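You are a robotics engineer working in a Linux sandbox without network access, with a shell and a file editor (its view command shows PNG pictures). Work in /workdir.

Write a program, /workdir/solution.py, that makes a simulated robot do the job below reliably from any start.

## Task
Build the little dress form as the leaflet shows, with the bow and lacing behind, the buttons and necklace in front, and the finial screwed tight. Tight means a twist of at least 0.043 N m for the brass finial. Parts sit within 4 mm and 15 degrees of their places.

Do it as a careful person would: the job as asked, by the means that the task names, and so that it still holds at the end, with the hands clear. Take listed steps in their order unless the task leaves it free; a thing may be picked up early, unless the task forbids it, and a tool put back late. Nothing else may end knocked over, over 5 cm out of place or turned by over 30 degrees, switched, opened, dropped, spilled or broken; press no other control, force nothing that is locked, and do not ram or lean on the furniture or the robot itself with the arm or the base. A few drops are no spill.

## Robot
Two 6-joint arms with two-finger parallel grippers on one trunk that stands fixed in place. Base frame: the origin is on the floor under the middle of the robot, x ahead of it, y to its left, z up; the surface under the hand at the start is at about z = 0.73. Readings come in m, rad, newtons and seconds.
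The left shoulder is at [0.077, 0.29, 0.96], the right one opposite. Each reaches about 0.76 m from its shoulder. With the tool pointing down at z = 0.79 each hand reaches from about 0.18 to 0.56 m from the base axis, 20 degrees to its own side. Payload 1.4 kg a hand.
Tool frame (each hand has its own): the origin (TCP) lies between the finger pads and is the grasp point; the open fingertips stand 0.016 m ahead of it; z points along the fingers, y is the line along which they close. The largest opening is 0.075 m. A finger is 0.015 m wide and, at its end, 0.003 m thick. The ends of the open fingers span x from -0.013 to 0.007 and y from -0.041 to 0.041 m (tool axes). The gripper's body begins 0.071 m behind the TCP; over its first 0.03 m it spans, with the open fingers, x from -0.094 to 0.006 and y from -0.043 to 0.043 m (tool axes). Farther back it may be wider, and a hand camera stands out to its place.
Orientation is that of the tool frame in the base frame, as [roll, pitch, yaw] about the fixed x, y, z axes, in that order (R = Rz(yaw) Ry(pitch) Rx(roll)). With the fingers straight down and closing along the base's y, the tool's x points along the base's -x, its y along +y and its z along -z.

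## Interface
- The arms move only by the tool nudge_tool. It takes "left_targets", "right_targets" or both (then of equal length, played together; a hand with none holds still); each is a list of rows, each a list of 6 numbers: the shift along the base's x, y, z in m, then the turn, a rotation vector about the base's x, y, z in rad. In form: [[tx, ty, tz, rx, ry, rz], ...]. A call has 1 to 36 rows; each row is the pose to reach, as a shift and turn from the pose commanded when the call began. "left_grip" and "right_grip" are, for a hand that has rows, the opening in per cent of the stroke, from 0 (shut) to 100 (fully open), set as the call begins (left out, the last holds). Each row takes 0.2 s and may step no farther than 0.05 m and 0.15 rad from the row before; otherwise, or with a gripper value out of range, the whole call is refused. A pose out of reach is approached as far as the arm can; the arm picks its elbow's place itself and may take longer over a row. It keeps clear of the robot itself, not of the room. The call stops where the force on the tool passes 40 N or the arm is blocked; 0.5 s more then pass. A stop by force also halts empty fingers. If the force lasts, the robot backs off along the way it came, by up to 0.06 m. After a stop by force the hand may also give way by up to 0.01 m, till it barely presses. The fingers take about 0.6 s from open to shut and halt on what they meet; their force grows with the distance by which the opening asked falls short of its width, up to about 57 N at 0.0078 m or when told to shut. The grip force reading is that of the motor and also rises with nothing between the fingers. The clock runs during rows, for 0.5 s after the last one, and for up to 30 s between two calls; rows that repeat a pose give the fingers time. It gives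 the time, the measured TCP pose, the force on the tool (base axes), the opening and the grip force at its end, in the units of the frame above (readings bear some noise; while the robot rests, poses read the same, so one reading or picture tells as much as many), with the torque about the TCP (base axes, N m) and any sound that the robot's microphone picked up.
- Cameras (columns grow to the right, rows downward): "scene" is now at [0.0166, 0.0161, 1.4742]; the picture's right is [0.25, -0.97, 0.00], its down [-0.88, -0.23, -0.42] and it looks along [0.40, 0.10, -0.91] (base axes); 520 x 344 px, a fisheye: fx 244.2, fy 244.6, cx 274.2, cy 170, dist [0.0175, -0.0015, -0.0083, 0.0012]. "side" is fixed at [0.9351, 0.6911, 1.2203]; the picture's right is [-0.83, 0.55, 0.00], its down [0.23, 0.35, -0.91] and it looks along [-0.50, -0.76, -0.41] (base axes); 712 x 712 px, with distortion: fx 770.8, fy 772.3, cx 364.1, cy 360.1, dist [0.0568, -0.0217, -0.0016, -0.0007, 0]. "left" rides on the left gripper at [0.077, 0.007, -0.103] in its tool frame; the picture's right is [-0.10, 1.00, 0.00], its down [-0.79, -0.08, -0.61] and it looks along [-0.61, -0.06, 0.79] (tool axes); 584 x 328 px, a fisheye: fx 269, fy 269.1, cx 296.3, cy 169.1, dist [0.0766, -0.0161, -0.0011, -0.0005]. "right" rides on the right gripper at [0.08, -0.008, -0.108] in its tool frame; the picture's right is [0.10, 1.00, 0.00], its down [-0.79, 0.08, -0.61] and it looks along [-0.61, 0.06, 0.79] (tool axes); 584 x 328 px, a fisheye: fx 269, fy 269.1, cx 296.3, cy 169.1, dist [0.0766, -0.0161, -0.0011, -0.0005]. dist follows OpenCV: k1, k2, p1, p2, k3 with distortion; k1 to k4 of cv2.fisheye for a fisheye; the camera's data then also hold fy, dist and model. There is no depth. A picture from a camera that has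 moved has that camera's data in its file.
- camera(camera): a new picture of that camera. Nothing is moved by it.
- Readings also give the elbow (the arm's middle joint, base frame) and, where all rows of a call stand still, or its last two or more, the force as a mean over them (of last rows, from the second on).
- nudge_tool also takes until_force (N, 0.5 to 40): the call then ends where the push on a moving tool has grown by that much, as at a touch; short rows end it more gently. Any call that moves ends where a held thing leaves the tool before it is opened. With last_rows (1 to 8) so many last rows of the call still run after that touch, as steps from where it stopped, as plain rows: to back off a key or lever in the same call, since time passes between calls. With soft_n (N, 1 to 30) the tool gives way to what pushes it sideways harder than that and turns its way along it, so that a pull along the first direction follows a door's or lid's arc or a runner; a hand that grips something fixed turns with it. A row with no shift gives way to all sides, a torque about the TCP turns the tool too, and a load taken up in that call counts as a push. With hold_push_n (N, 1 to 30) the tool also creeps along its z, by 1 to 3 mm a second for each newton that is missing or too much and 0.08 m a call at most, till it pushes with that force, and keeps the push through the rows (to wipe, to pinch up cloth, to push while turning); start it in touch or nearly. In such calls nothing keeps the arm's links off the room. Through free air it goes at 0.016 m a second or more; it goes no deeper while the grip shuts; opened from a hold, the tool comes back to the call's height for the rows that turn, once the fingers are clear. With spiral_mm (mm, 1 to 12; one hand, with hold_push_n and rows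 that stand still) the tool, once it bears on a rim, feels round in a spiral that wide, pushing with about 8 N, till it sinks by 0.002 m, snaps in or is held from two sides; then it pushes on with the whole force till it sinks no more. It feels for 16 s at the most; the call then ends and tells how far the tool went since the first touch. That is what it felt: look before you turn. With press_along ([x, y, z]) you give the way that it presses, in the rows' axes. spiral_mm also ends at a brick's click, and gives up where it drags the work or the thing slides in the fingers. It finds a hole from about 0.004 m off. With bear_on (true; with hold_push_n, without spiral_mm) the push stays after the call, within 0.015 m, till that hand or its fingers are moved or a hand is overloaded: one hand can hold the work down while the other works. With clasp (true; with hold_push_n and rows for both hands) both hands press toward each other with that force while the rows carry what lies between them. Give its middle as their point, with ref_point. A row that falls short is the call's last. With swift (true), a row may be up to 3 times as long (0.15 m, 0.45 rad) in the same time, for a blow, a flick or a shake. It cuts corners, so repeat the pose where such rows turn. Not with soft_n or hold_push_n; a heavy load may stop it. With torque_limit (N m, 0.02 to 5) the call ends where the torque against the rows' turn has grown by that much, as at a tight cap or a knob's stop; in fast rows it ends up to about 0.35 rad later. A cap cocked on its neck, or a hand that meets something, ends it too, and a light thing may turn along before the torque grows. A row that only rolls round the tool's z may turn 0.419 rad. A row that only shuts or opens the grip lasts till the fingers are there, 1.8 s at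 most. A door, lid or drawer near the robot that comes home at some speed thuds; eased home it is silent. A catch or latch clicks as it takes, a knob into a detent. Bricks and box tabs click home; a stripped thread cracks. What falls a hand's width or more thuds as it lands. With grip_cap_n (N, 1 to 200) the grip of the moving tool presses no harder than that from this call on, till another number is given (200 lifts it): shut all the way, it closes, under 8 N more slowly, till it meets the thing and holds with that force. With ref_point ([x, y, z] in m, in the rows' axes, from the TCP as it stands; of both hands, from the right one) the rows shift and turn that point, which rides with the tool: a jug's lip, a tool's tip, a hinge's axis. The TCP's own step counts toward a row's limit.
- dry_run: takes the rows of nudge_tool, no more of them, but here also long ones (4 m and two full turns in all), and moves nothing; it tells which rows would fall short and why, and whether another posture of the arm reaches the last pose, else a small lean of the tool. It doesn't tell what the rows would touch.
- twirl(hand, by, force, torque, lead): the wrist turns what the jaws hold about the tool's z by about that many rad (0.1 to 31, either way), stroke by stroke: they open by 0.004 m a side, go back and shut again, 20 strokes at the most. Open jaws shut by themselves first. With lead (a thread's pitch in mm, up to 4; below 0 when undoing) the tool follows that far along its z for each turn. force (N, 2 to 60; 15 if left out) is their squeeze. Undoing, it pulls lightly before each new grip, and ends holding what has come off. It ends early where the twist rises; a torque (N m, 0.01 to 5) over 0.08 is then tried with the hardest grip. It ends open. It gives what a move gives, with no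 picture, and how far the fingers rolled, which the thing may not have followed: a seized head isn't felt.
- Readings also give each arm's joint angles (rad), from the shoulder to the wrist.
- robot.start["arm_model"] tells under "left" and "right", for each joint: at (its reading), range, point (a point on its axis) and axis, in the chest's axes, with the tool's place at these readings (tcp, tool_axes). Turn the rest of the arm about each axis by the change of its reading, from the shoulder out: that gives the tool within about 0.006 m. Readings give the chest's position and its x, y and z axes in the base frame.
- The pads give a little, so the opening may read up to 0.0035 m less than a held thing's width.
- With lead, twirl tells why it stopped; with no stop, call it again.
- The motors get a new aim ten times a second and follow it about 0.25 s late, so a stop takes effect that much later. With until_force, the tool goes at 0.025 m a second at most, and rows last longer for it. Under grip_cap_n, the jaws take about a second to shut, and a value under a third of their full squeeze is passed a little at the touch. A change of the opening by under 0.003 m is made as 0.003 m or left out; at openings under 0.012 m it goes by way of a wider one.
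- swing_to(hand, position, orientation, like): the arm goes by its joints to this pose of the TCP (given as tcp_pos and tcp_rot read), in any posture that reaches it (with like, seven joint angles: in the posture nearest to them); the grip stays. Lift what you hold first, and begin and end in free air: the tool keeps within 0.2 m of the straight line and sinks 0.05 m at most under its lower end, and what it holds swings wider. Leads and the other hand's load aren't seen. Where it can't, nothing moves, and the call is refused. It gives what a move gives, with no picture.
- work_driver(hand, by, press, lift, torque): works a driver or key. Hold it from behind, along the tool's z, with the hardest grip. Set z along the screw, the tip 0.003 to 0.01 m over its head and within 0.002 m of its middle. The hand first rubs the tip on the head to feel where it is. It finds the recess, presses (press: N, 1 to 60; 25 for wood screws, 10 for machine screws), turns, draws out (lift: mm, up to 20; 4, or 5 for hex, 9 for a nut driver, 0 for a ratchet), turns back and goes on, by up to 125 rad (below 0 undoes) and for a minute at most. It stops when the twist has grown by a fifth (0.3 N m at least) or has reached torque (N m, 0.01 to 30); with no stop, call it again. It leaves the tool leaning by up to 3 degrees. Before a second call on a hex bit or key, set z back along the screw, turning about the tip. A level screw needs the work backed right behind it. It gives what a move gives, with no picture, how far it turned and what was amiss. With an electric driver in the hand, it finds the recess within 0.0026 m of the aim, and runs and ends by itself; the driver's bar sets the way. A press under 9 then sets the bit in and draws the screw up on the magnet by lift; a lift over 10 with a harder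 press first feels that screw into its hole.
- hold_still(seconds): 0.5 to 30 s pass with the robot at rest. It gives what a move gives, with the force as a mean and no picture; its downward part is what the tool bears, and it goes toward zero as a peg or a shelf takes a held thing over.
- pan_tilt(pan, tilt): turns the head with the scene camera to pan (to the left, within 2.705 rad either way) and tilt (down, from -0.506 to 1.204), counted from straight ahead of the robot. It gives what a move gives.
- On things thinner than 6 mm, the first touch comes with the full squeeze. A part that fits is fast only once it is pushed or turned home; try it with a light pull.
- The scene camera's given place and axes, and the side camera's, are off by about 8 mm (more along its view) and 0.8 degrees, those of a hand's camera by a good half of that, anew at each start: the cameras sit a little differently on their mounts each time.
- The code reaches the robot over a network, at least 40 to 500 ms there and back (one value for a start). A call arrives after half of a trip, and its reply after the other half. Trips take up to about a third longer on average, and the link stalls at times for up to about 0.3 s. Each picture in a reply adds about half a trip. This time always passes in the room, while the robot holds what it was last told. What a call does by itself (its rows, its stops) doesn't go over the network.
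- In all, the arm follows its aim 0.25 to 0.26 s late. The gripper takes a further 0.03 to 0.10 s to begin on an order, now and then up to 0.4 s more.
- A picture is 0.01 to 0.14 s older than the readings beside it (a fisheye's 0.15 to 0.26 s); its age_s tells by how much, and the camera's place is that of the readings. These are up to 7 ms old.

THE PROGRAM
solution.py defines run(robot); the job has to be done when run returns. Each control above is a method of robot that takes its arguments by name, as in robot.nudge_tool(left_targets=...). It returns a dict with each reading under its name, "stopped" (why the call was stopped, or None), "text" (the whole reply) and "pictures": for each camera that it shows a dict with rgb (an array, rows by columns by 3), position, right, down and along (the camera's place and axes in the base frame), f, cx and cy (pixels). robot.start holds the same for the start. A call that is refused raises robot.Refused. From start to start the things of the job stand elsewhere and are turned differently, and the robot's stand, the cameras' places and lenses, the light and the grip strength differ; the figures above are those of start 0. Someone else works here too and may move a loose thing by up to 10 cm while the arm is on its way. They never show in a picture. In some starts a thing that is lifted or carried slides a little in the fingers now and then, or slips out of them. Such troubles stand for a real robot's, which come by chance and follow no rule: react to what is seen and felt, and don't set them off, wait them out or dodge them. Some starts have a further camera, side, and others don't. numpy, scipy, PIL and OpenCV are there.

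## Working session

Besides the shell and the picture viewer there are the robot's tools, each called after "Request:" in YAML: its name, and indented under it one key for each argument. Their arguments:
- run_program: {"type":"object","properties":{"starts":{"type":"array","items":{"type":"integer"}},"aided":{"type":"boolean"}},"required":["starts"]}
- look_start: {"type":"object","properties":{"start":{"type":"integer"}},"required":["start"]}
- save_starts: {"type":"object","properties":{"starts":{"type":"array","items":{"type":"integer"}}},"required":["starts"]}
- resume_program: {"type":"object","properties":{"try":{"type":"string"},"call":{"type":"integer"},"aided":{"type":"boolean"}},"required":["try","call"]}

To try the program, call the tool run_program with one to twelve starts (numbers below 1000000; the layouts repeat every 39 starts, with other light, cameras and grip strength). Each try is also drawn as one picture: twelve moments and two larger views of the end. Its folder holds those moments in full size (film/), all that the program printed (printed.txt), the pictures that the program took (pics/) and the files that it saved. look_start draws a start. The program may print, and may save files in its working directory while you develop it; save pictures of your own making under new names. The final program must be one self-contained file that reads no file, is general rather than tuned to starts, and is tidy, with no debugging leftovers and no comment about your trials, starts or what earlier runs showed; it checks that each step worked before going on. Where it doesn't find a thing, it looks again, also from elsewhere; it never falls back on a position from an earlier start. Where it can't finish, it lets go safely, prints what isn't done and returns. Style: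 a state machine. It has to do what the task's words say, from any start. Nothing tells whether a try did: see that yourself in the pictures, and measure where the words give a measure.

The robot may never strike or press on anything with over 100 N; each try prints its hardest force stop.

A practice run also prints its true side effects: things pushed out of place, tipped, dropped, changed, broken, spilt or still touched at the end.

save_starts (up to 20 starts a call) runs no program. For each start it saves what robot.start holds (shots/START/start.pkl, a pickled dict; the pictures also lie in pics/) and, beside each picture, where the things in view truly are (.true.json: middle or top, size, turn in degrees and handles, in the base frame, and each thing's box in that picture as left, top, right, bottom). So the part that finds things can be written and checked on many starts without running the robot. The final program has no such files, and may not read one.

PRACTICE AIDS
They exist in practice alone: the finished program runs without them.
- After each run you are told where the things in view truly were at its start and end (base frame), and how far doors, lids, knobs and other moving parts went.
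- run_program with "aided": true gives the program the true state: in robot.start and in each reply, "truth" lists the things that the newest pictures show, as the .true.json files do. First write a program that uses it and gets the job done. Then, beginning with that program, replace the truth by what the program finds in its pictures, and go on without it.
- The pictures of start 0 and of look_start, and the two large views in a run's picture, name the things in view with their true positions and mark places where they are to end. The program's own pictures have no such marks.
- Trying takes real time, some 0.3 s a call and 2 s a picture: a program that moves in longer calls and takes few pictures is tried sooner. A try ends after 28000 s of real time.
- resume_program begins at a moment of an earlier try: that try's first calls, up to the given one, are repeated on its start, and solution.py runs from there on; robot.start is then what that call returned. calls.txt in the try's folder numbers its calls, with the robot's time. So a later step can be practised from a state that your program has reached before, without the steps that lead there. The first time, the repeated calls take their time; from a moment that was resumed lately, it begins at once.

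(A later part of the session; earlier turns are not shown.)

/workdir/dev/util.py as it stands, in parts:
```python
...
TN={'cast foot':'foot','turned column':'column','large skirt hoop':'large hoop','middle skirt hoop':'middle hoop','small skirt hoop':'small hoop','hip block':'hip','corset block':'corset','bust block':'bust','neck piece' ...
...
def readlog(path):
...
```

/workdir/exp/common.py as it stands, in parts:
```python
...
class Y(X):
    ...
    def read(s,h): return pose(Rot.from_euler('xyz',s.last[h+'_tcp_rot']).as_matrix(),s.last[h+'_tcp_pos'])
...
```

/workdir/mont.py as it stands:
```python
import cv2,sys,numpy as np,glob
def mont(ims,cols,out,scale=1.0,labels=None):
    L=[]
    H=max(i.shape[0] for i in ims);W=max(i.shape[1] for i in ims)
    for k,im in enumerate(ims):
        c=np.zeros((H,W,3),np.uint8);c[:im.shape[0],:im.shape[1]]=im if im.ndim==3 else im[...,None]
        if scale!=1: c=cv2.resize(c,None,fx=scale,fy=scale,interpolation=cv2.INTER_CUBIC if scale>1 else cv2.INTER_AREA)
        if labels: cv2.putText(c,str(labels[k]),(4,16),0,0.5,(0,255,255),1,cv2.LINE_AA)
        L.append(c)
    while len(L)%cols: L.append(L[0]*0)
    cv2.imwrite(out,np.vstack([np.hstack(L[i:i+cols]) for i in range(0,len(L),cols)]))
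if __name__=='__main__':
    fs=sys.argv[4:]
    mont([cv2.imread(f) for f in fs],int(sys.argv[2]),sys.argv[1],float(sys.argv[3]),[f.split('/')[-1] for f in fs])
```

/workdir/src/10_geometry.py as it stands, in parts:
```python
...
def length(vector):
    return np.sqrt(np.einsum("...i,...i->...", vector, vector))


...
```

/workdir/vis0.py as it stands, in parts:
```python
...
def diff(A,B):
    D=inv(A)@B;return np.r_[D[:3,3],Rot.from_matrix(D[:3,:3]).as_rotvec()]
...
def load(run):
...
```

Request:
run_program:
  starts: [8,14,15,16,18,20]
  aided: true

```text
start 8: the program ran to its end; ended at 1006 s after 658 calls; force stops 0; side effects: none; picture: runs/033_start8/film.png
truly, at the start (base frame, m): cast foot middle [0.412, -0.036, 0.752], turned -135.0 degrees; turned column middle [0.33, 0.068, 0.759], turned 148.0 degrees; large skirt hoop middle [0.599, 0.053, 0.755], turned -120.0 degrees; middle skirt hoop middle [0.352, -0.257, 0.755], turned 19.0 degrees; small skirt hoop middle [0.471, 0.116, 0.755], turned -105.0 degrees; hip block middle [0.294, 0.012, 0.758], turned 164.0 degrees; corset block middle [0.323, -0.069, 0.76], turned -128.0 degrees; bust block middle [0.559, 0.237, 0.761], turned 20.0 degrees; neck piece middle [0.412, -0.165, 0.752], turned -115.0 degrees; brass finial middle [0.376, 0.083, 0.748], turned 69.0 degrees; teal project board middle [0.433, -0.057, 0.734], turned -135.0 degrees; dress form leaflet middle [0.63, -0.258, 0.863], turned -133.0 degrees
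truly, at the end (base frame, m): cast foot middle [0.412, -0.036, 0.752], turned -135.0 degrees; turned column middle [0.412, -0.036, 0.775], turned 40.0 degrees; large skirt hoop middle [0.412, -0.036, 0.801], turned -138.0 degrees; middle skirt hoop middle [0.412, -0.036, 0.823], turned 137.0 degrees; small skirt hoop middle [0.412, -0.036, 0.845], turned -133.0 degrees; hip block middle [0.415, -0.039, 0.87], turned -133.0 degrees; corset block middle [0.41, -0.034, 0.9], turned -135.0 degrees; bust block middle [0.409, -0.034, 0.933], turned -132.0 degrees; neck piece middle [0.412, -0.036, 0.958], turned -45.0 degrees; brass finial middle [0.412, -0.036, 0.973], turned 138.0 degrees
Setback: the large hoop isn't where it was expected.
Setback: the left arm stopped: stopped in row 7 (left hand): the held thing left the tool; the commanded pose is now the measured one.
Setback: the right arm stopped: stopped in row 7 (right hand): the held thing left the tool; the commanded pose is now the measured one.
The dress form is built.

start 14: the program ran to its end; ended at 970 s after 671 calls; force stops 0; side effects: none; picture: runs/033_start14/film.png
truly, at the start (base frame, m): cast foot middle [0.438, -0.085, 0.752], turned -135.0 degrees; turned column middle [0.376, -0.01, 0.759], turned -112.0 degrees; large skirt hoop middle [0.626, 0.003, 0.755], turned -120.0 degrees; middle skirt hoop middle [0.368, -0.243, 0.755], turned 139.0 degrees; small skirt hoop middle [0.499, 0.067, 0.755], turned -105.0 degrees; hip block middle [0.267, -0.172, 0.758], turned 25.0 degrees; corset block middle [0.55, -0.132, 0.76], turned -160.0 degrees; bust block middle [0.577, 0.187, 0.761], turned -134.0 degrees; neck piece middle [0.477, -0.202, 0.752],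 turned -125.0 degrees; brass finial middle [0.364, 0.061, 0.739], turned -171.0 degrees; teal project board middle [0.46, -0.106, 0.734], turned -135.0 degrees; dress form leaflet middle [0.624, -0.329, 0.863], turned -136.0 degrees
truly, at the end (base frame, m): cast foot middle [0.382, -0.111, 0.752], turned -136.0 degrees; turned column middle [0.382, -0.112, 0.775], turned -139.0 degrees; large skirt hoop middle [0.382, -0.112, 0.801], turned -138.0 degrees; middle skirt hoop middle [0.382, -0.112, 0.823], turned 137.0 degrees; small skirt hoop middle [0.381, -0.112, 0.845], turned -133.0 degrees; hip block middle [0.384, -0.116, 0.87], turned -135.0 degrees; corset block middle [0.379, -0.11, 0.9], turned -137.0 degrees; bust block middle [0.378, -0.11, 0.933], turned -132.0 degrees; neck piece middle [0.381, -0.112, 0.958], turned -135.0 degrees; brass finial middle [0.381, -0.112, 0.973], turned 121.0 degrees; dress form leaflet middle [0.624, -0.329, 0.863], turned -136.0 degrees
Setback: the foot isn't where it was expected.
Setback: the left arm stopped: stopped in row 4 (left hand): the held thing left the tool; the commanded pose is now the measured one.
The dress form is built.

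start 15: the program ran to its end; ended at 815 s after 553 calls; force stops 0; side effects: none; picture: runs/033_start15/film.png
truly, at the start (base frame, m): cast foot middle [0.368, -0.156, 0.752], turned -135.0 degrees; turned column middle [0.224, -0.168, 0.759], turned 173.0 degrees; large skirt hoop middle [0.555, -0.067, 0.755], turned -120.0 degrees; middle skirt hoop middle [0.293, -0.409, 0.755], turned 132.0 degrees; small skirt hoop middle [0.395, 0.053, 0.755], turned 154.0 degrees; hip block middle [0.232, -0.305, 0.758], turned -23.0 degrees; corset block middle [0.48, -0.202, 0.76], turned -160.0 degrees; bust block middle [0.521, 0.136, 0.761], turned -12.0 degrees; neck piece middle [0.306, -0.226, 0.752], turned -45.0 degrees; brass finial middle [0.311, -0.041, 0.748], turned -85.0 degrees; teal project board middle [0.389, -0.177, 0.734], turned -135.0 degrees; dress form leaflet middle [0.58, -0.371, 0.863], turned -135.0 degrees
truly, at the end (base frame, m): cast foot middle [0.368, -0.156, 0.752], turned -135.0 degrees; turned column middle [0.368, -0.156, 0.775], turned -141.0 degrees; large skirt hoop middle [0.368, -0.156, 0.801], turned -139.0 degrees; middle skirt hoop middle [0.368, -0.156, 0.823], turned 46.0 degrees; small skirt hoop middle [0.368, -0.155, 0.845], turned 133.0 degrees; hip block middle [0.371, -0.159, 0.87], turned -136.0 degrees; corset block middle [0.365, -0.153, 0.9], turned -136.0 degrees; bust block middle [0.365, -0.153, 0.933], turned -133.0 degrees; neck piece middle [0.367, -0.156, 0.958], turned -46.0 degrees; brass finial middle [0.367, -0.156, 0.973], turned 25.0 degrees; teal project board middle [0.389, -0.177, 0.734], turned -135.0 degrees; dress form leaflet middle [0.58, -0.371, 0.863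], turned -135.0 degrees
The dress form is built.

start 16: the program ran to its end; ended at 907 s after 641 calls; force stops 0; side effects: none; picture: runs/033_start16/film.png
truly, at the start (base frame, m): cast foot middle [0.411, -0.051, 0.752], turned -91.0 degrees; turned column middle [0.312, -0.059, 0.759], turned 7.0 degrees; large skirt hoop middle [0.483, 0.143, 0.755], turned -76.0 degrees; middle skirt hoop middle [0.483, -0.242, 0.755], turned -111.0 degrees; small skirt hoop middle [0.347, 0.1, 0.755], turned -61.0 degrees; hip block middle [0.349, -0.234, 0.758], turned 69.0 degrees; corset block middle [0.523, -0.006, 0.76], turned -116.0 degrees; bust block middle [0.368, 0.297, 0.761], turned 125.0 degrees; neck piece middle [0.42, -0.138, 0.752], turned 108.0 degrees; brass finial middle [0.262, 0.13, 0.739], turned -33.0 degrees; teal project board middle [0.441, -0.051, 0.734], turned -91.0 degrees
truly, at the end (base frame, m): cast foot middle [0.411, -0.051, 0.752], turned -91.0 degrees; turned column middle [0.41, -0.051, 0.775], turned -1.0 degrees; large skirt hoop middle [0.41, -0.051, 0.801], turned -179.0 degrees; middle skirt hoop middle [0.41, -0.052, 0.823], turned -89.0 degrees; small skirt hoop middle [0.409, -0.052, 0.845], turned -179.0 degrees; hip block middle [0.414, -0.052, 0.87], turned -86.0 degrees; corset block middle [0.406, -0.052, 0.9], turned -86.0 degrees; bust block middle [0.406, -0.053, 0.933], turned -83.0 degrees; neck piece middle [0.409, -0.052, 0.958], turned 94.0 degrees; brass finial middle [0.409, -0.052, 0.973], turned -42.0 degrees
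The dress form is built.

start 18: the program ran to its end; ended at 528 s after 236 calls; force stops 0; side effects: none; picture: runs/033_start18/film.png
truly, at the start (base frame, m): cast foot middle [0.41, -0.03, 0.752], turned -135.0 degrees; turned column middle [0.344, 0.037, 0.759], turned 50.0 degrees; large skirt hoop middle [0.597, 0.057, 0.755], turned -120.0 degrees; middle skirt hoop middle [0.364, -0.221, 0.755], turned 0.0 degrees; small skirt hoop middle [0.47, 0.122, 0.755], turned -105.0 degrees; hip block middle [0.271, -0.117, 0.758], turned -79.0 degrees; corset block middle [0.522, -0.077, 0.76], turned -160.0 degrees; bust block middle [0.562, 0.26, 0.761], turned 178.0 degrees; neck piece middle [0.448, -0.147, 0.752], turned -125.0 degrees; brass finial middle [0.342, 0.116, 0.739], turned 105.0 degrees; teal project board middle [0.431, -0.051, 0.734], turned -135.0 degrees; dress form leaflet middle [0.595, -0.285, 0.863], turned -135.0 degrees
truly, at the end (base frame, m): cast foot middle [0.41, -0.03, 0.752], turned -135.0 degrees; turned column middle [0.41, -0.03, 0.775], turned -46.0 degrees; large skirt hoop middle [0.5, 0.001, 0.771], turned -128.0 degrees; middle skirt hoop middle [0.364, -0.221, 0.755], turned 0.0 degrees; small skirt hoop middle [0.47, 0.122, 0.755], turned -105.0 degrees; hip block middle [0.271, -0.117, 0.758], turned -79.0 degrees; corset block middle [0.522, -0.077, 0.76], turned -160.0 degrees; bust block middle [0.562, 0.26, 0.761], turned 178.0 degrees; neck piece middle [0.448, -0.147, 0.752], turned -125.0 degrees; brass finial middle [0.283, -0.051, 0.75], turned 174.0 degrees; dress form leaflet middle [0.595, -0.285, 0.863], turned -135.0 degrees
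Setback: the finial lies otherwise than was thought.
Setback: the finial lies otherwise than was thought.
Setback: the left arm stopped: stopped in row 8 (left hand): the held thing left the tool; the commanded pose is now the measured one.
Not found: large hoop.
Not done: the large hoop isn't fitted; the middle hoop isn't fitted; the small hoop isn't fitted; the hip isn't fitted; the corset isn't fitted; the bust isn't fitted; the neck isn't fitted; the finial isn't fitted.

start 20: the program ran to its end; ended at 769 s after 511 calls; force stops 0; side effects: none; picture: runs/033_start20/film.png
truly, at the start (base frame, m): cast foot middle [0.438, -0.085, 0.752], turned -135.0 degrees; turned column middle [0.303, -0.124, 0.759], turned 4.0 degrees; large skirt hoop middle [0.626, 0.003, 0.755], turned -120.0 degrees; middle skirt hoop middle [0.357, -0.272, 0.755], turned -155.0 degrees; small skirt hoop middle [0.54, 0.182, 0.755], turned -129.0 degrees; hip block middle [0.351, -0.026, 0.758], turned -25.0 degrees; corset block middle [0.55, -0.132, 0.76], turned -160.0 degrees; bust block middle [0.665, 0.143, 0.761], turned -54.0 degrees; neck piece middle [0.402, -0.168, 0.752], turned -87.0 degrees; brass finial middle [0.419, 0.122, 0.739], turned -130.0 degrees; teal project board middle [0.46, -0.106, 0.734], turned -135.0 degrees; dress form leaflet middle [0.65, -0.297, 0.863], turned -135.0 degrees
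truly, at the end (base frame, m): cast foot middle [0.438, -0.085, 0.752], turned -135.0 degrees; turned column middle [0.439, -0.085, 0.775], turned 41.0 degrees; large skirt hoop middle [0.439, -0.085, 0.801], turned -139.0 degrees; middle skirt hoop middle [0.439, -0.085, 0.823], turned 137.0 degrees; small skirt hoop middle [0.438, -0.085, 0.845], turned -134.0 degrees; hip block middle [0.442, -0.088, 0.87], turned -134.0 degrees; corset block middle [0.437, -0.083, 0.9], turned -136.0 degrees; bust block middle [0.436, -0.083, 0.933], turned -133.0 degrees; neck piece middle [0.438, -0.085, 0.958], turned -135.0 degrees; brass finial middle [0.438, -0.085, 0.973], turned -167.0 degrees
The dress form is built.
```

View /workdir/runs/033_start14/film.png

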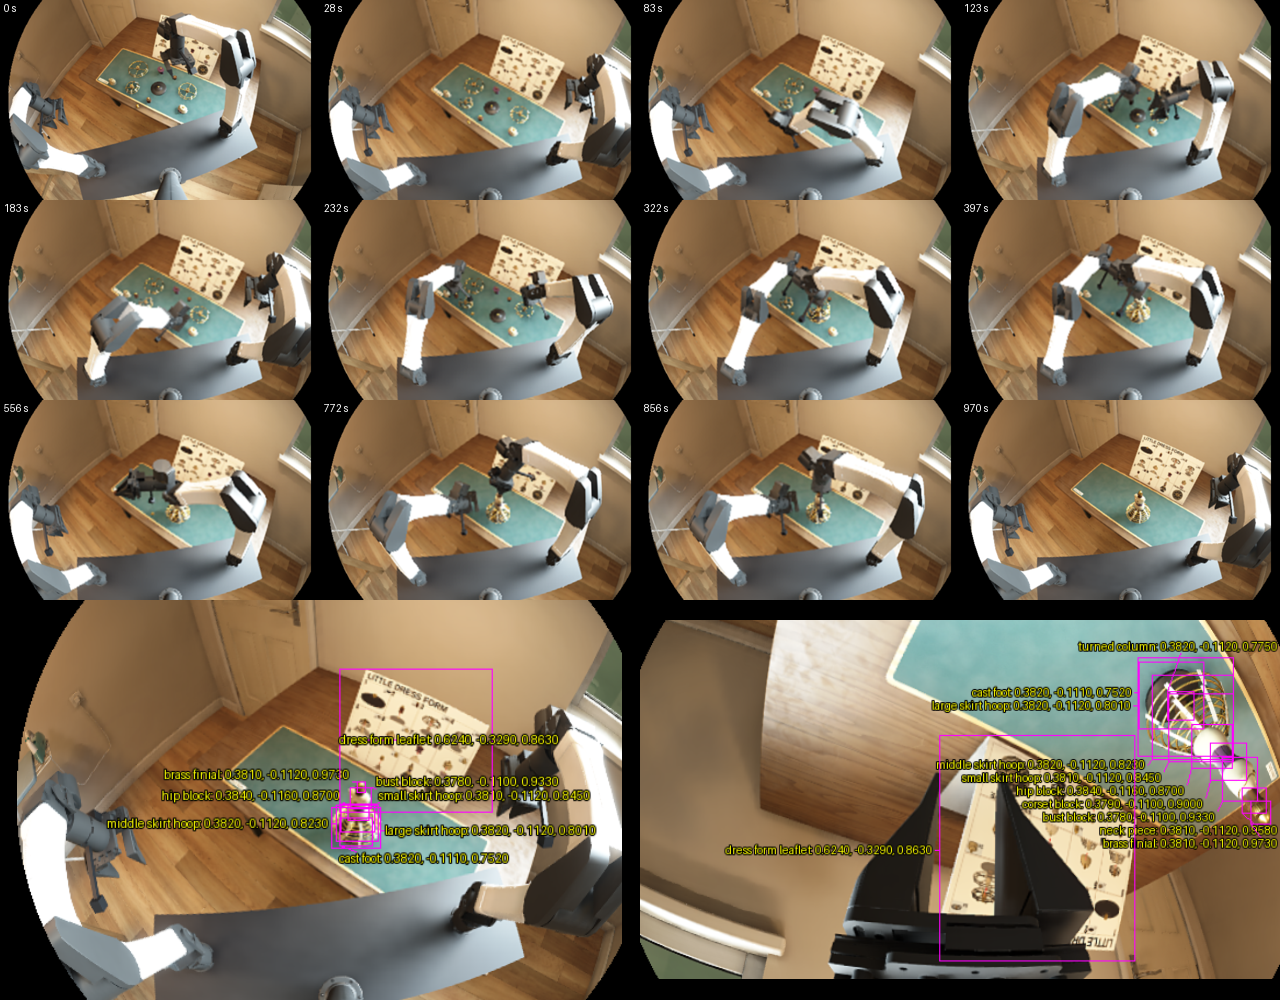

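View /workdir/runs/033_start18/film.png

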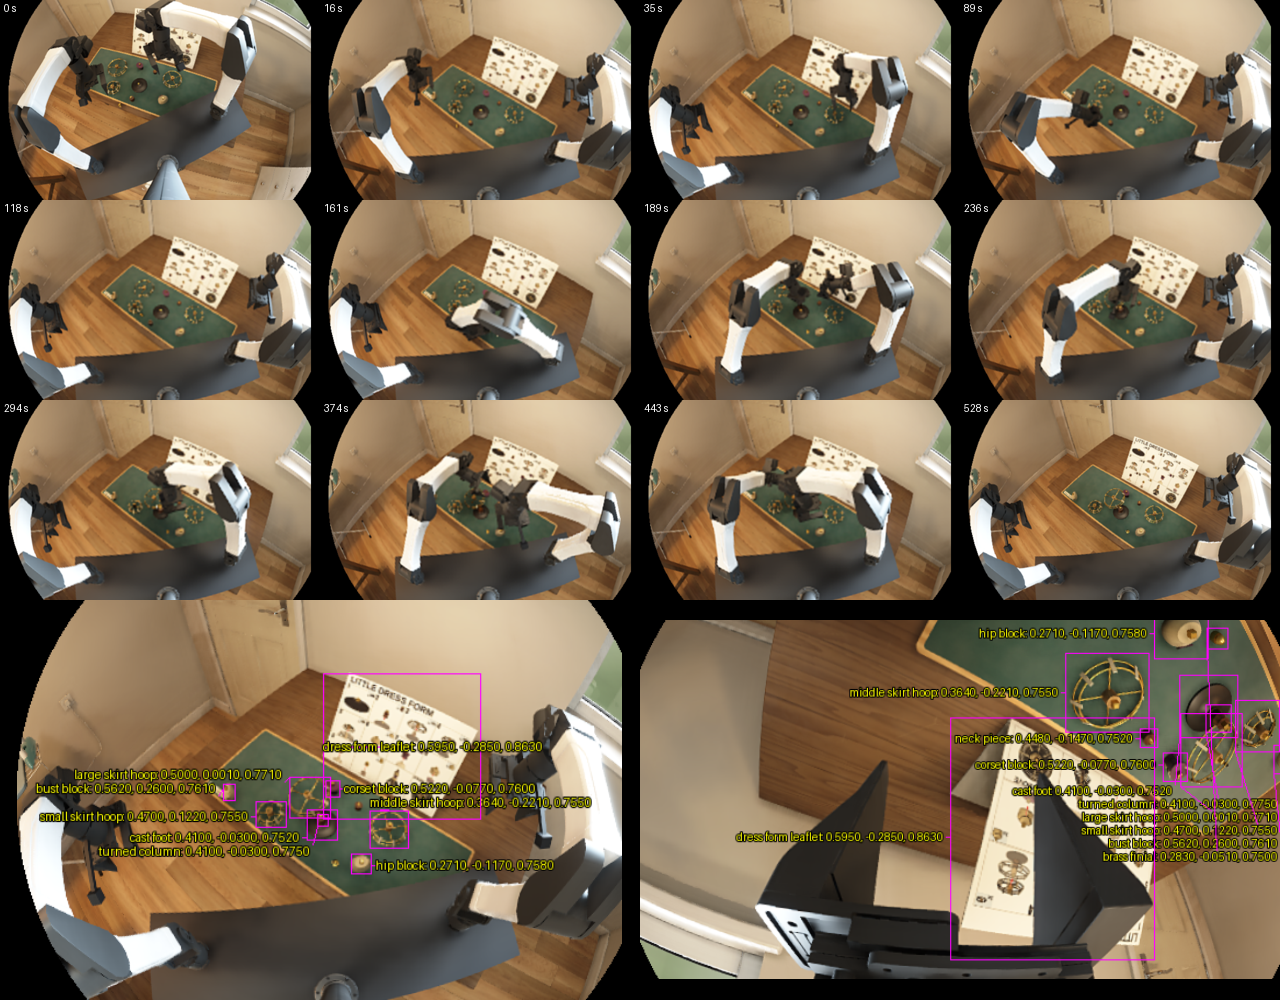

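```bash
cd /workdir && grep -h "STATE\|found\|END\|find_on" runs/033_start18/notes.txt | cut -c1-220; for s in 8 14; do echo == $s; grep -h "STATE\|found\|END\|find_on" runs/033_start$s/notes.txt | grep -v "screw\|decide" | cut -c1-170; done
```

```text
[0 t0 c1] STATE find_board 
[7 t10 c2] STATE survey 
[28 t45 c23] found foo:0.79 col:0.66 lar:0.67 mid:0.75 sma:0.75 hip:0.66 cor:0.72 bus:0.69 nec:0.74 fin:0.43
[28 t45 c25] STATE decide 
[28 t45 c30] STATE fetch finial left ease 0.34 tilt 29 skew 30 spot [402.8  93. ] lean 90
[38 t84 c32] STATE stage 
[47 t97 c33] STATE decide 
[47 t97 c35] STATE fetch finial right ease 0.35 tilt 43 skew -30 spot [ 304.4 -324.9] lean 21
[52 t110 c36] STATE recover the finial lies otherwise than was thought @pick:2134 < fetch:2679 < g:2819
[54 t118 c36] STATE decide 
[54 t118 c47] STATE fetch finial left ease 0.32 tilt 25 skew 30 spot [ 327.3 -107.1] lean 90
[56 t133 c47] STATE recover the finial lies otherwise than was thought @pick:2134 < fetch:2679 < g:2819
[57 t137 c47] STATE decide 
[57 t137 c49] STATE fetch finial right ease 0.35 tilt 45 skew -30 spot [275.4 -50.4] lean 21
[69 t153 c51] STATE stage 
[77 t164 c52] STATE decide 
[77 t164 c52] STATE fetch column left ease 1.00 tilt 30 skew 0 seat
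[87 t180 c54] STATE fit 
[103 t200 c57] STATE decide 
[103 t200 c58] STATE fetch large hoop left ease 1.00 tilt 30 skew 0 seat
[114 t214 c59] STATE fit 
[116 t222 c59] STATE recover the left arm stopped: stopped in row 8 (left hand): the held thing left the tool; the commanded pose is now the measured one @command:1536 < follow:1553 < travel:1566 < g:2819 < line_up:2271 
[119 t229 c59] STATE decide 
[119 t229 c59] STATE search 
[128 t249 c64] found lar:0.29(MISSING)
[128 t249 c65] STATE decide 
[128 t249 c65] STATE survey 
[150 t294 c80] found lar:0.29(MISSING)
[150 t294 c83] STATE decide 
[150 t294 c83] STATE survey 
[172 t352 c98] found lar:0.29(MISSING)
[172 t352 c100] STATE examine 
[178 t383 c102] find_on_form False
[178 t383 c102] STATE decide 
[178 t383 c102] STATE survey 
[200 t425 c116] found lar:0.27(MISSING)
[200 t425 c117] STATE examine 
[206 t452 c119] find_on_form False
[206 t452 c119] STATE decide 
[206 t452 c119] STATE survey 
[228 t493 c130] found lar:0.29(MISSING)
[228 t493 c132] STATE examine 
[234 t519 c134] find_on_form False
[234 t519 c134] STATE decide 
[234 t519 c134] STATE survey 
[234 t519 c134] STATE finish 
[236 t528 c134] END rss 308 wall 988
== 8
[0 t0 c1] STATE find_board 
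[7 t8 c2] STATE survey 
[28 t42 c27] found foo:0.77 col:0.71 lar:0.77 mid:0.77 sma:0.79 hip:0.68 cor:0.71 bus:0.74 nec:0.83 fin:0.62
[28 t42 c31] STATE fetch finial left ease 0.30 tilt -20 skew -0 spot [589.  168.1] lean 21
[41 t87 c32] STATE stage 
[49 t99 c35] STATE fetch bust left ease 1.00 tilt 30 skew 0 spot [605.2 272.9] lean 0
[60 t112 c36] STATE stage 
[68 t122 c39] STATE fetch corset right ease 1.00 tilt 30 skew 0 spot [ 491.7 -173.1] lean 0
[77 t134 c40] STATE stage 
[85 t144 c42] STATE fetch column right ease 1.00 tilt 30 skew 0 seat
[94 t155 c43] STATE fit 
[110 t173 c47] STATE fetch large hoop left ease 0.96 tilt 35 skew 0 seat
[113 t182 c47] STATE recover the large hoop isn't where it was expected @confirm:2051 < pick:2135 < fetch:2679 < g:2819
[115 t189 c47] STATE search 
[124 t207 c50] found lar:0.76
[124 t207 c51] STATE fetch large hoop left ease 1.00 tilt 30 skew 0 seat
[139 t229 c53] STATE fit 
[156 t247 c56] STATE fetch middle hoop right ease 1.00 tilt 30 skew 0 seat
[166 t264 c58] STATE fit 
[179 t281 c60] STATE fetch small hoop left ease 1.00 tilt 30 skew 0 seat
[194 t299 c63] STATE fit 
[210 t317 c66] STATE fetch hip left ease 1.00 tilt 30 skew 0 seat
[221 t329 c68] STATE fit 
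[238 t351 c71] STATE fetch corset right ease 1.00 tilt 30 skew 0 seat
[250 t368 c72] STATE fit 
[266 t386 c75] STATE fetch bust left ease 1.00 tilt 30 skew 0 seat
[277 t403 c78] STATE fit 
[279 t409 c78] STATE recover the left arm stopped: stopped in row 7 (left hand): the held thing left the tool; the commanded pose is now the measured one @command:1536 < 
[281 t414 c78] STATE search 
[290 t432 c87] found bus:0.80
[290 t432 c93] STATE fetch bust left ease 0.06 tilt 4 skew 0 spot [508.3 169.8] lean 114
[305 t465 c95] STATE stage 
[313 t476 c97] STATE fetch bust left ease 0.12 tilt 49 skew 0 spot [ 241.3 -179.1] lean 26
[328 t492 c99] STATE stage 
[336 t506 c102] STATE fetch bust right ease 0.83 tilt 25 skew 0 seat
[348 t527 c104] STATE fit 
[349 t530 c104] STATE recover the right arm stopped: stopped in row 7 (right hand): the held thing left the tool; the commanded pose is now the measured one @command:1536
[351 t535 c104] STATE search 
[360 t556 c111] found bus:0.74
[360 t556 c112] STATE fetch bust right ease 1.00 tilt 30 skew 0 seat
[369 t572 c114] STATE fit 
[385 t590 c116] STATE fetch neck right ease 0.96 tilt 35 skew -45 seat
[395 t602 c118] STATE fit 
[416 t635 c123] STATE fetch finial left ease 0.66 tilt 50 skew -30 seat
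[426 t647 c124] STATE fit 
[633 t960 c152] STATE inspect 
[638 t972 c154] STATE straighten 
[652 t993 c155] STATE inspect 
[656 t997 c156] STATE finish 
[658 t1006 c156] END rss 295 wall 2216
== 14
[0 t0 c1] STATE find_board 
[7 t8 c2] STATE survey 
[28 t43 c29] found foo:0.79 col:0.64 lar:0.71 mid:0.64 sma:0.68 hip:0.62 cor:0.69 bus:0.77 nec:0.73 fin:0.57
[28 t43 c33] STATE fetch finial right ease 0.34 tilt 45 skew 0 spot [ 307.3 -100.9] lean 21
[38 t85 c34] STATE stage 
[46 t96 c36] STATE fetch column left ease 1.00 tilt 30 skew 0 seat
[61 t116 c38] STATE fit 
[68 t126 c40] STATE recover the foot isn't where it was expected @confirm:2051 < look_at:2056 < line_up:2279 < fit:2303 < fit:2703 < g:2819
[70 t133 c40] STATE put_aside 
[70 t133 c41] STATE stage 
[78 t144 c41] STATE search 
[87 t161 c45] found foo:0.80
[87 t161 c50] STATE fetch finial left ease 1.00 tilt 30 skew 45 spot [410.4  28.1] lean 0
[103 t189 c52] STATE stage 
[111 t198 c59] STATE fetch middle hoop right ease 1.00 tilt 30 skew 0 spot [ 385.5 -282.6] lean 0
[120 t215 c60] STATE stage 
[128 t224 c62] STATE fetch column left ease 1.00 tilt 30 skew 0 seat
[141 t238 c64] STATE fit 
[155 t258 c66] STATE fetch large hoop left ease 0.89 tilt 40 skew 0 seat
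[169 t272 c68] STATE fit 
[186 t295 c71] STATE fetch middle hoop right ease 1.00 tilt 30 skew 0 seat
[197 t308 c73] STATE fit 
[214 t332 c77] STATE fetch small hoop left ease 1.00 tilt 30 skew 0 seat
[226 t348 c78] STATE fit 
[245 t368 c82] STATE fetch hip right ease 1.00 tilt 29 skew 0 seat
[257 t385 c84] STATE fit 
[273 t407 c87] STATE fetch corset right ease 1.00 tilt 30 skew 0 seat
[285 t424 c89] STATE fit 
[298 t441 c91] STATE fetch bust left ease 1.00 tilt 30 skew 0 seat
[308 t454 c92] STATE recover the left arm stopped: stopped in row 4 (left hand): the held thing left the tool; the commanded pose is now the measured one @command:1536 < 
[313 t466 c92] STATE search 
[322 t485 c101] found bus:0.76
[322 t485 c102] STATE fetch bust left ease 1.00 tilt 30 skew 0 seat
[334 t510 c104] STATE fit 
[356 t532 c107] STATE fetch neck right ease 1.00 tilt 30 skew -45 seat
[367 t548 c109] STATE fit 
[393 t584 c116] STATE fetch finial right ease 0.98 tilt 30 skew 15 seat
[408 t605 c117] STATE fit 
[647 t933 c152] STATE inspect 
[651 t935 c153] STATE straighten 
[665 t957 c154] STATE inspect 
[669 t961 c155] STATE finish 
[671 t970 c156] END rss 305 wall 2089
```

```bash
cd /workdir/dev && export OMP_NUM_THREADS=1 && python3 - <<'EOF'
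from util import *
L=readlog('/workdir/runs/033_start18/log.pkl')
ims=[]
for i,(n,k,r) in enumerate(L):
    if n=='camera' and 119<i<150:
        t=[t for t in r.get('truth',[]) if 'large' in t['name']]
        if t:
            print(i,k,t[0]);b=t[0].get('box') or t[0].get('picture_box')
            ims.append((i,r['pictures'][k['camera']]['rgb']))
print(L[116][2]['text'][-500:])
out=[cv2.resize(im[:,:,::-1],None,fx=1.15,fy=1.15,interpolation=cv2.INTER_CUBIC) for i,im in ims[:6]]
cv2.imwrite('/tmp/v.png',np.vstack([np.hstack(out[i:i+2]) for i in range(0,len(out)-1,2)]))
EOF
```

```text
121 {'camera': 'left'} {'name': 'large skirt hoop', 'centre': [0.5, 0.001, 0.771], 'size': [0.138, 0.138, 0.033], 'yaw': -128.0, 'tilt': 14, 'foot_top_z': [0.732, 0.81]}
123 {'camera': 'left'} {'name': 'large skirt hoop', 'centre': [0.5, 0.001, 0.771], 'size': [0.138, 0.138, 0.033], 'yaw': -128.0, 'tilt': 14, 'foot_top_z': [0.732, 0.81]}
126 {'camera': 'right'} {'name': 'large skirt hoop', 'centre': [0.5, 0.001, 0.771], 'size': [0.138, 0.138, 0.033], 'yaw': -128.0, 'tilt': 14, 'foot_top_z': [0.732, 0.81]}
128 {'camera': 'right'} {'name': 'large skirt hoop', 'centre': [0.5, 0.001, 0.771], 'size': [0.138, 0.138, 0.033], 'yaw': -128.0, 'tilt': 14, 'foot_top_z': [0.732, 0.81]}
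131 {'camera': 'left'} {'name': 'large skirt hoop', 'centre': [0.5, 0.001, 0.771], 'size': [0.138, 0.138, 0.033], 'yaw': -128.0, 'tilt': 14, 'foot_top_z': [0.732, 0.81]}
133 {'camera': 'left'} {'name': 'large skirt hoop', 'centre': [0.5, 0.001, 0.771], 'size': [0.138, 0.138, 0.033], 'yaw': -128.0, 'tilt': 14, 'foot_top_z': [0.732, 0.81]}
135 {'camera': 'left'} {'name': 'large skirt hoop', 'centre': [0.5, 0.001, 0.771], 'size': [0.138, 0.138, 0.033], 'yaw': -128.0, 'tilt': 14, 'foot_top_z': [0.732, 0.81]}
137 {'camera': 'left'} {'name': 'large skirt hoop', 'centre': [0.5, 0.001, 0.771], 'size': [0.138, 0.138, 0.033], 'yaw': -128.0, 'tilt': 14, 'foot_top_z': [0.732, 0.81]}
139 {'camera': 'left'} {'name': 'large skirt hoop', 'centre': [0.5, 0.001, 0.771], 'size': [0.138, 0.138, 0.033], 'yaw': -128.0, 'tilt': 14, 'foot_top_z': [0.732, 0.81]}
142 {'camera': 'right'} {'name': 'large skirt hoop', 'centre': [0.5, 0.001, 0.771], 'size': [0.138, 0.138, 0.033], 'yaw': -128.0, 'tilt': 14, 'foot_top_z': [0.732, 0.81]}
144 {'camera': 'right'} {'name': 'large skirt hoop', 'centre': [0.5, 0.001, 0.771], 'size': [0.138, 0.138, 0.033], 'yaw': -128.0, 'tilt': 14, 'foot_top_z': [0.732, 0.81]}
146 {'camera': 'right'} {'name': 'large skirt hoop', 'centre': [0.5, 0.001, 0.771], 'size': [0.138, 0.138, 0.033], 'yaw': -128.0, 'tilt': 14, 'foot_top_z': [0.732, 0.81]}
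148 {'camera': 'right'} {'name': 'large skirt hoop', 'centre': [0.5, 0.001, 0.771], 'size': [0.138, 0.138, 0.033], 'yaw': -128.0, 'tilt': 14, 'foot_top_z': [0.732, 0.81]}
 -1.3]
right_wrist_torque: [-0.01, -0.01, 0.03]
right_width: 0.0746
right_finger_force: 0.1
right_joint angles: [-0.543, -0.311, 0.0, 1.909, 1.326, 1.531, -0.223]
right_elbow: [0.008, -0.2691, 1.211]
left joints allow a turn about the tool's z of: [2.094, -2.094]
chest position: [-0.0001, -0.0, 0.96]
chest axes: [[1.0, 0.0, 0.0], [0.0, 1.0, 0.0], [0.0, 0.0, 1.0]]
head pan, tilt: [-0.152, 1.002]
stopped in row 8 (left hand): the held thing left the tool; the commanded pose is now the measured one
```

View /tmp/v.png

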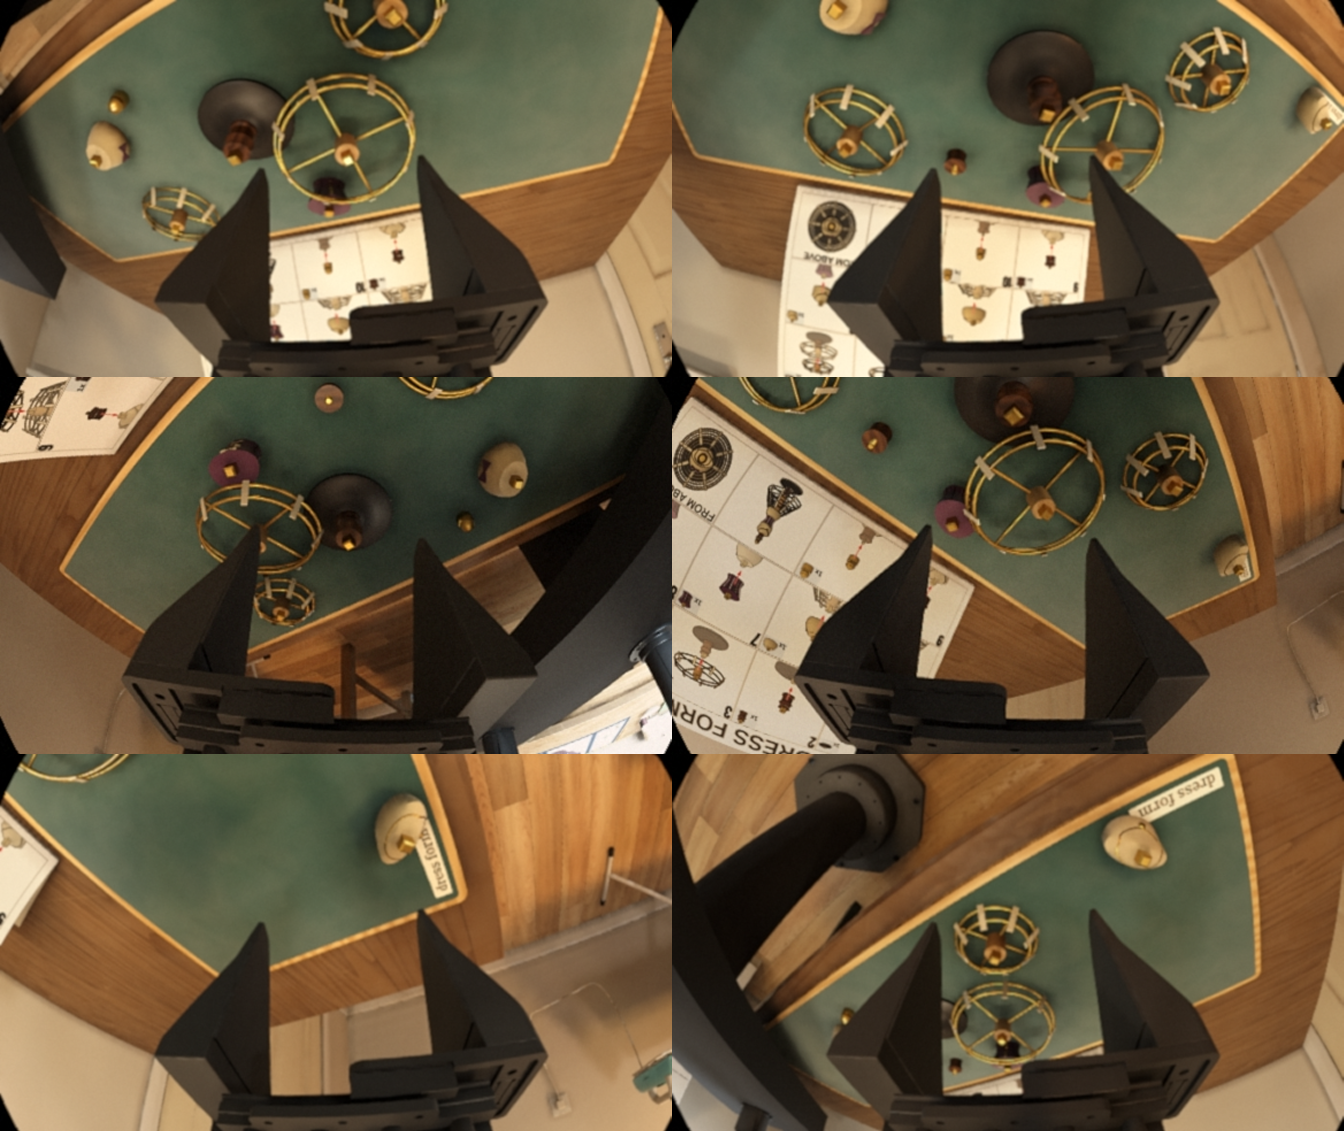

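```bash
cd /workdir/dev && export OMP_NUM_THREADS=1 && grep -l "held thing left" ../runs/0[23]*/printed.txt | tr '\n' ' '; python3 - <<'EOF'
from util import *
import glob
for f in sorted(glob.glob('/workdir/runs/0[23]*/printed.txt')):
    if 'held thing left' not in open(f).read(): continue
    d=f[:-12]
    try: fh=open(d+'/log.pkl','rb')
    except: continue
    i=-1;pend=None;T={}
    while True:
        try: x=pickle.load(fh)
        except EOFError: break
        if isinstance(x,list): break
        n,k,r=x;i+=1
        now={TN[t['name']]:t for t in r.get('truth',[]) or [] if t['name'] in TN}
        if n=='nudge_tool' and r['stopped'] and 'left the tool' in r['stopped']:
            h='left' if 'left_targets' in k else 'right';pend=(i,r[h+'_tcp_pos'],dict(T))
            held=min((m for m in T if m!='board'),key=lambda m:-T[m]['centre'][2] if m not in () else 0)
        elif pend and n=='camera':
            for m,t in now.items():
                if m in pend[2] and m!='board' and length(np.array(t['centre'])-pend[2][m]['centre'])>.01:
                    print('\n',d[14:],pend[0],m,'tcp',np.array(pend[1]),'->',t['centre'],'tilt',t['tilt'],'foot dist',round(length(np.array(t['centre'][:2])-T['foot']['centre'][:2]),3),end='');pend=None;break
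        T.update(now)
EOF
```

```text
../runs/021_start2/printed.txt ../runs/026_start1/printed.txt ../runs/031_start3/printed.txt ../runs/031_start4/printed.txt ../runs/031_start6/printed.txt ../runs/031_start8/printed.txt ../runs/032_start6/printed.txt ../runs/032_start8/printed.txt ../runs/032_start9/printed.txt ../runs/033_start14/printed.txt ../runs/033_start18/printed.txt ../runs/033_start8/printed.txt 
 032_start6 60 finial tcp [0.51 0.05 0.79] -> [0.514, 0.04, 0.786] tilt 90 foot dist 0.125
 032_start8 276 bust tcp [0.46 0.02 0.97] -> [0.545, 0.032, 0.757] tilt 100 foot dist 0.149
 032_start9 59 bust tcp [0.67 0.24 0.83] -> [0.671, 0.241, 0.799] tilt 0 foot dist 0.34
 033_start14 308 bust tcp [0.58 0.19 0.83] -> [0.574, 0.188, 0.801] tilt 0 foot dist 0.357
 033_start18 116 large hoop tcp [ 0.47 -0.03  0.87] -> [0.5, 0.001, 0.771] tilt 14 foot dist 0.095
 033_start8 279 bust tcp [0.56 0.14 0.9 ] -> [0.533, 0.151, 0.75] tilt 115 foot dist 0.223
 033_start8 349 bust tcp [ 0.34 -0.14  0.91] -> [0.305, -0.156, 0.761] tilt 0 foot dist 0.161
```

```bash
cd /workdir && for p in "033_start8 27[3-9]" "033_start8 34[4-9]" "033_start14 30[4-8]" "032_start9 5[5-9]" "033_start18 11[0-6]"; do set -- $p; echo == $1; grep -h "^\[$2 " runs/$1/notes.txt | cut -c1-200; done; cd dev; python3 - <<'EOF'
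from util import *
for d,i in (('033_start8',279),('033_start8',349),('033_start14',308),('032_start9',59),('033_start18',116),('032_start8',276),('032_start6',60)):
    L=readlog(f'/workdir/runs/{d}/log.pkl')
    for j in range(i-4,i+2):
        n,k,r=L[j]
        if n=='nudge_tool':
            h='left' if 'left_targets' in k else 'right'
            rows=np.array(k[h+'_targets'])
            if h==('left' if 'left_targets' in L[i][1] else 'right'): print(d,j,h,len(rows),k.get(h+'_grip'),'t',r['t'],'w',r[h+'_width'],'f',r[h+'_finger_force'],'step',np.round(length(np.diff(rows[:,:3],axis=0))*1000)[:10],r['text'].split('\n')[-1][:40] if r['stopped'] else '')
    print()
EOF
```

```text
== 033_start8
[273 t400 c78] glide l miss [0.6 0.7 0.9] [0.2 0.1 0.3]
[274 t400 c78] look l lef:0.99/0.91/109 boa:1.00/0.95/54 bus:0.88/0.57/122 || foo(6.9,2.8,0.8|2|0/0) hip(7.7,2.4,-0.2|-2|0/0) cor(7.4,2.6,-0.2|-2|0/0) bus(7.0,2.6,0.9|1|0/0)
[275 t401 c78] grip l 0 -> 7.9
[276 t403 c78] glide l miss [ 0.   0.1 -2. ] [ 0.1  0.3 -0. ]
[277 t403 c78] look l boa:1.00/0.97/49 bus:0.96/0.76/104 || foo(6.9,2.9,0.8|2|0/0) hip(7.7,2.5,-0.2|-2|0/0) cor(7.4,2.6,-0.2|-2|0/0) bus(6.1,1.7,0.4|2|1/0)
[277 t403 c78] STATE fit 
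[278 t407 c78] travel r off [ 0.6 -0.3  0.4 -0.3 -0.   0.6]
[279 t409 c78] STATE recover the left arm stopped: stopped in row 7 (left hand): the held thing left the tool; the commanded pose is now the measured one @command:1536 < follow:1553 < travel:1566 < g:
== 033_start8
[344 t524 c104] glide r miss [ 0.1 -0.3 -0.1] [-0.  -0.1 -0.2]
[345 t524 c104] look r rig:0.98/0.87/107 boa:0.83/0.74/69 mid:0.80/0.55/127 sma:0.78/0.49/55 bus:0.93/0.69/125 || foo(6.8,3.1,0.8|2|0/0) hip(7.6,2.7,-0.1|-1|0/0) cor(7.2,2.6,-0.1|-1|0/0) bus(7.0,3.5,0
[346 t526 c104] grip r 0 -> 7.9
[347 t527 c104] glide r miss [-0.2  0.2 -1.3] [ 0.  -0.   0.1]
[348 t527 c104] look r boa:0.77/0.66/66 col:0.79/0.61/61 sma:0.81/0.56/116 hip:0.91/0.62/13 bus:0.95/0.68/88 || foo(6.8,3.1,0.8|2|0/0) hip(7.7,2.7,-0.1|-1|0/0) cor(7.2,2.6,-0.1|-1|0/0) bus(7.0,2.8,-0.
[348 t527 c104] STATE fit 
[349 t530 c104] STATE recover the right arm stopped: stopped in row 7 (right hand): the held thing left the tool; the commanded pose is now the measured one @command:1536 < follow:1553 < travel:1566 <
== 033_start14
[304 t450 c92] look l lef:0.99/0.93/106 boa:0.62/0.46/143 sma:0.73/0.47/84 hip:0.93/0.71/10 bus:0.95/0.81/120 || foo(-5.9,-4.1,0.8|-3|0/0) hip(-5.9,-5.2,0.2|-2|0/0) cor(-5.8,-5.4,0.1|-3|0/0) bus(-4.0,
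[305 t451 c92] glide l miss [-0.9 -0.6  0.3] [-0.1  0.3 -0.1]
[306 t451 c92] look l lef:0.99/0.92/106 boa:0.57/0.43/141 sma:0.72/0.47/85 hip:0.90/0.75/10 bus:0.97/0.82/118 || foo(-5.9,-4.1,0.8|-3|0/0) hip(-5.9,-5.2,0.2|-2|0/0) cor(-5.8,-5.4,0.1|-3|0/0) bus(-4.0,
[307 t453 c92] grip l 0 -> 8.1
[308 t454 c92] STATE recover the left arm stopped: stopped in row 4 (left hand): the held thing left the tool; the commanded pose is now the measured one @command:1536 < follow:1553 < glide:1577 < g:2
== 032_start9
[55 t127 c45] look l lef:1.00/0.98/108 boa:0.66/0.41/76 bus:0.89/0.62/119 || foo(-4.8,-4.0,0.5|3|0/0) bus(-4.7,-5.3,0.4|-1|0/0)
[56 t129 c45] glide l miss [0.2 0.1 1.4] [ 0.2 -0.2 -0.4]
[57 t129 c45] look l lef:1.00/0.98/108 boa:0.64/0.40/79 bus:0.91/0.65/121 || foo(-4.8,-4.0,0.5|3|0/0) bus(-4.7,-5.3,0.4|-1|0/0)
[58 t130 c45] grip l 0 -> 8.0
[59 t132 c45] STATE recover the left arm stopped: stopped in row 5 (left hand): the held thing left the tool; the commanded pose is now the measured one @command:1493 < follow:1508 < glide:1532 < g:27
== 033_start18
[110 t211 c58] glide l miss [0.  0.9 0.3] [ 0.1  0.  -0. ]
[111 t211 c59] look l lef:0.99/0.92/106 boa:0.90/0.60/64 lar:0.92/0.74/429 || foo(-7.3,2.2,0.7|-0|0/0) col(-7.4,2.2,0.6|1|0/0) lar(-7.3,3.7,0.7|-0|0/0)
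[112 t213 c59] grip l 0 -> 7.9
[113 t214 c59] glide l miss [-1.   0.9 -3.9] [0.1 0.3 0. ]
[114 t214 c59] look l boa:0.92/0.78/79 lar:0.89/0.72/399 || foo(-7.3,2.2,0.7|-0|0/0) col(-7.3,2.2,0.6|1|0/0) lar(-7.7,2.9,-0.1|-0|1/0)
[114 t214 c59] STATE fit 
[115 t219 c59] travel r off [ 0.4 -0.2  0.3 -0.3  0.   0.1]
[116 t222 c59] STATE recover the left arm stopped: stopped in row 8 (left hand): the held thing left the tool; the commanded pose is now the measured one @command:1536 < follow:1553 < travel:1566 < g:
033_start8 275 left 1 0.0 t 401.3 w 0.0079 f 57.5 step [] 
033_start8 276 left 5 None t 402.9 w 0.0079 f 56.9 step [11. 11.  9.  0.] 
033_start8 279 left 17 None t 409.1 w 0.0 f 40.9 step [20. 29. 37. 38. 37. 37. 36. 36. 32. 23.] stopped in row 7 (left hand): the held t
033_start8 280 left 1 40.0 t 410.0 w 0.03 f 0.1 step [] 

033_start8 346 right 1 0.0 t 525.6 w 0.0079 f 57.5 step [] 
033_start8 347 right 5 None t 527.2 w 0.0079 f 57.2 step [11. 11.  9.  0.] 
033_start8 349 right 17 None t 529.9 w 0.0 f 43.4 step [17. 26. 27. 27. 26. 25. 24. 20. 14. 13.] stopped in row 7 (right hand): the held 
033_start8 350 right 1 40.0 t 530.9 w 0.03 f 0.0 step [] 

033_start14 305 left 2 None t 451.2 w 0.028 f 0.0 step [0.] 
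033_start14 307 left 1 0.0 t 452.6 w 0.0081 f 56.8 step [] 
033_start14 308 left 5 None t 453.9 w 0.0 f 44.1 step [12. 12.  9.  0.] stopped in row 4 (left hand): the held t
033_start14 309 left 1 40.0 t 454.9 w 0.03 f 0.1 step [] 

032_start9 56 left 2 None t 128.8 w 0.0297 f 0.1 step [0.] 
032_start9 58 left 1 0.0 t 130.5 w 0.008 f 57.5 step [] 
032_start9 59 left 5 None t 132.2 w 0.0 f 43.6 step [11. 11.  9.  0.] stopped in row 5 (left hand): the held t
032_start9 60 left 1 40.0 t 134.7 w 0.03 f 0.0 step [] 

033_start18 112 left 1 0.0 t 212.8 w 0.0079 f 49.9 step [] 
033_start18 113 left 5 None t 214.4 w 0.0079 f 49.9 step [11. 11.  9.  0.] 
033_start18 116 left 13 None t 221.7 w 0.0 f 39.1 step [20. 28. 28. 27. 21. 14. 13. 14. 20. 19.] stopped in row 8 (left hand): the held t
033_start18 117 left 1 40.0 t 222.7 w 0.03 f 0.1 step [] 

032_start8 272 left 1 0.0 t 399.7 w 0.0079 f 57.2 step [] 
032_start8 273 left 5 None t 401.3 w 0.0079 f 56.5 step [11. 11.  9.  0.] 
032_start8 276 left 16 None t 409.2 w 0.0 f 43.8 step [19. 29. 33. 32. 32. 31. 31. 29. 21. 16.] stopped in row 11 (left hand): the held 
032_start8 277 left 1 40.0 t 410.2 w 0.03 f 0.1 step [] 

032_start6 56 left 2 None t 118.0 w 0.0293 f 0.1 step [0.] 
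032_start6 58 left 1 18.666666666666668 t 119.6 w 0.017 f 20.9 step [] 
032_start6 59 left 1 0.0 t 120.6 w 0.0168 f 54.0 step [] 
032_start6 60 left 5 None t 122.7 w 0.0 f 41.4 step [12. 12.  9.  0.] stopped in row 5 (left hand): the held t
032_start6 61 left 1 40.0 t 123.8 w 0.03 f 0.0 step [] 
```

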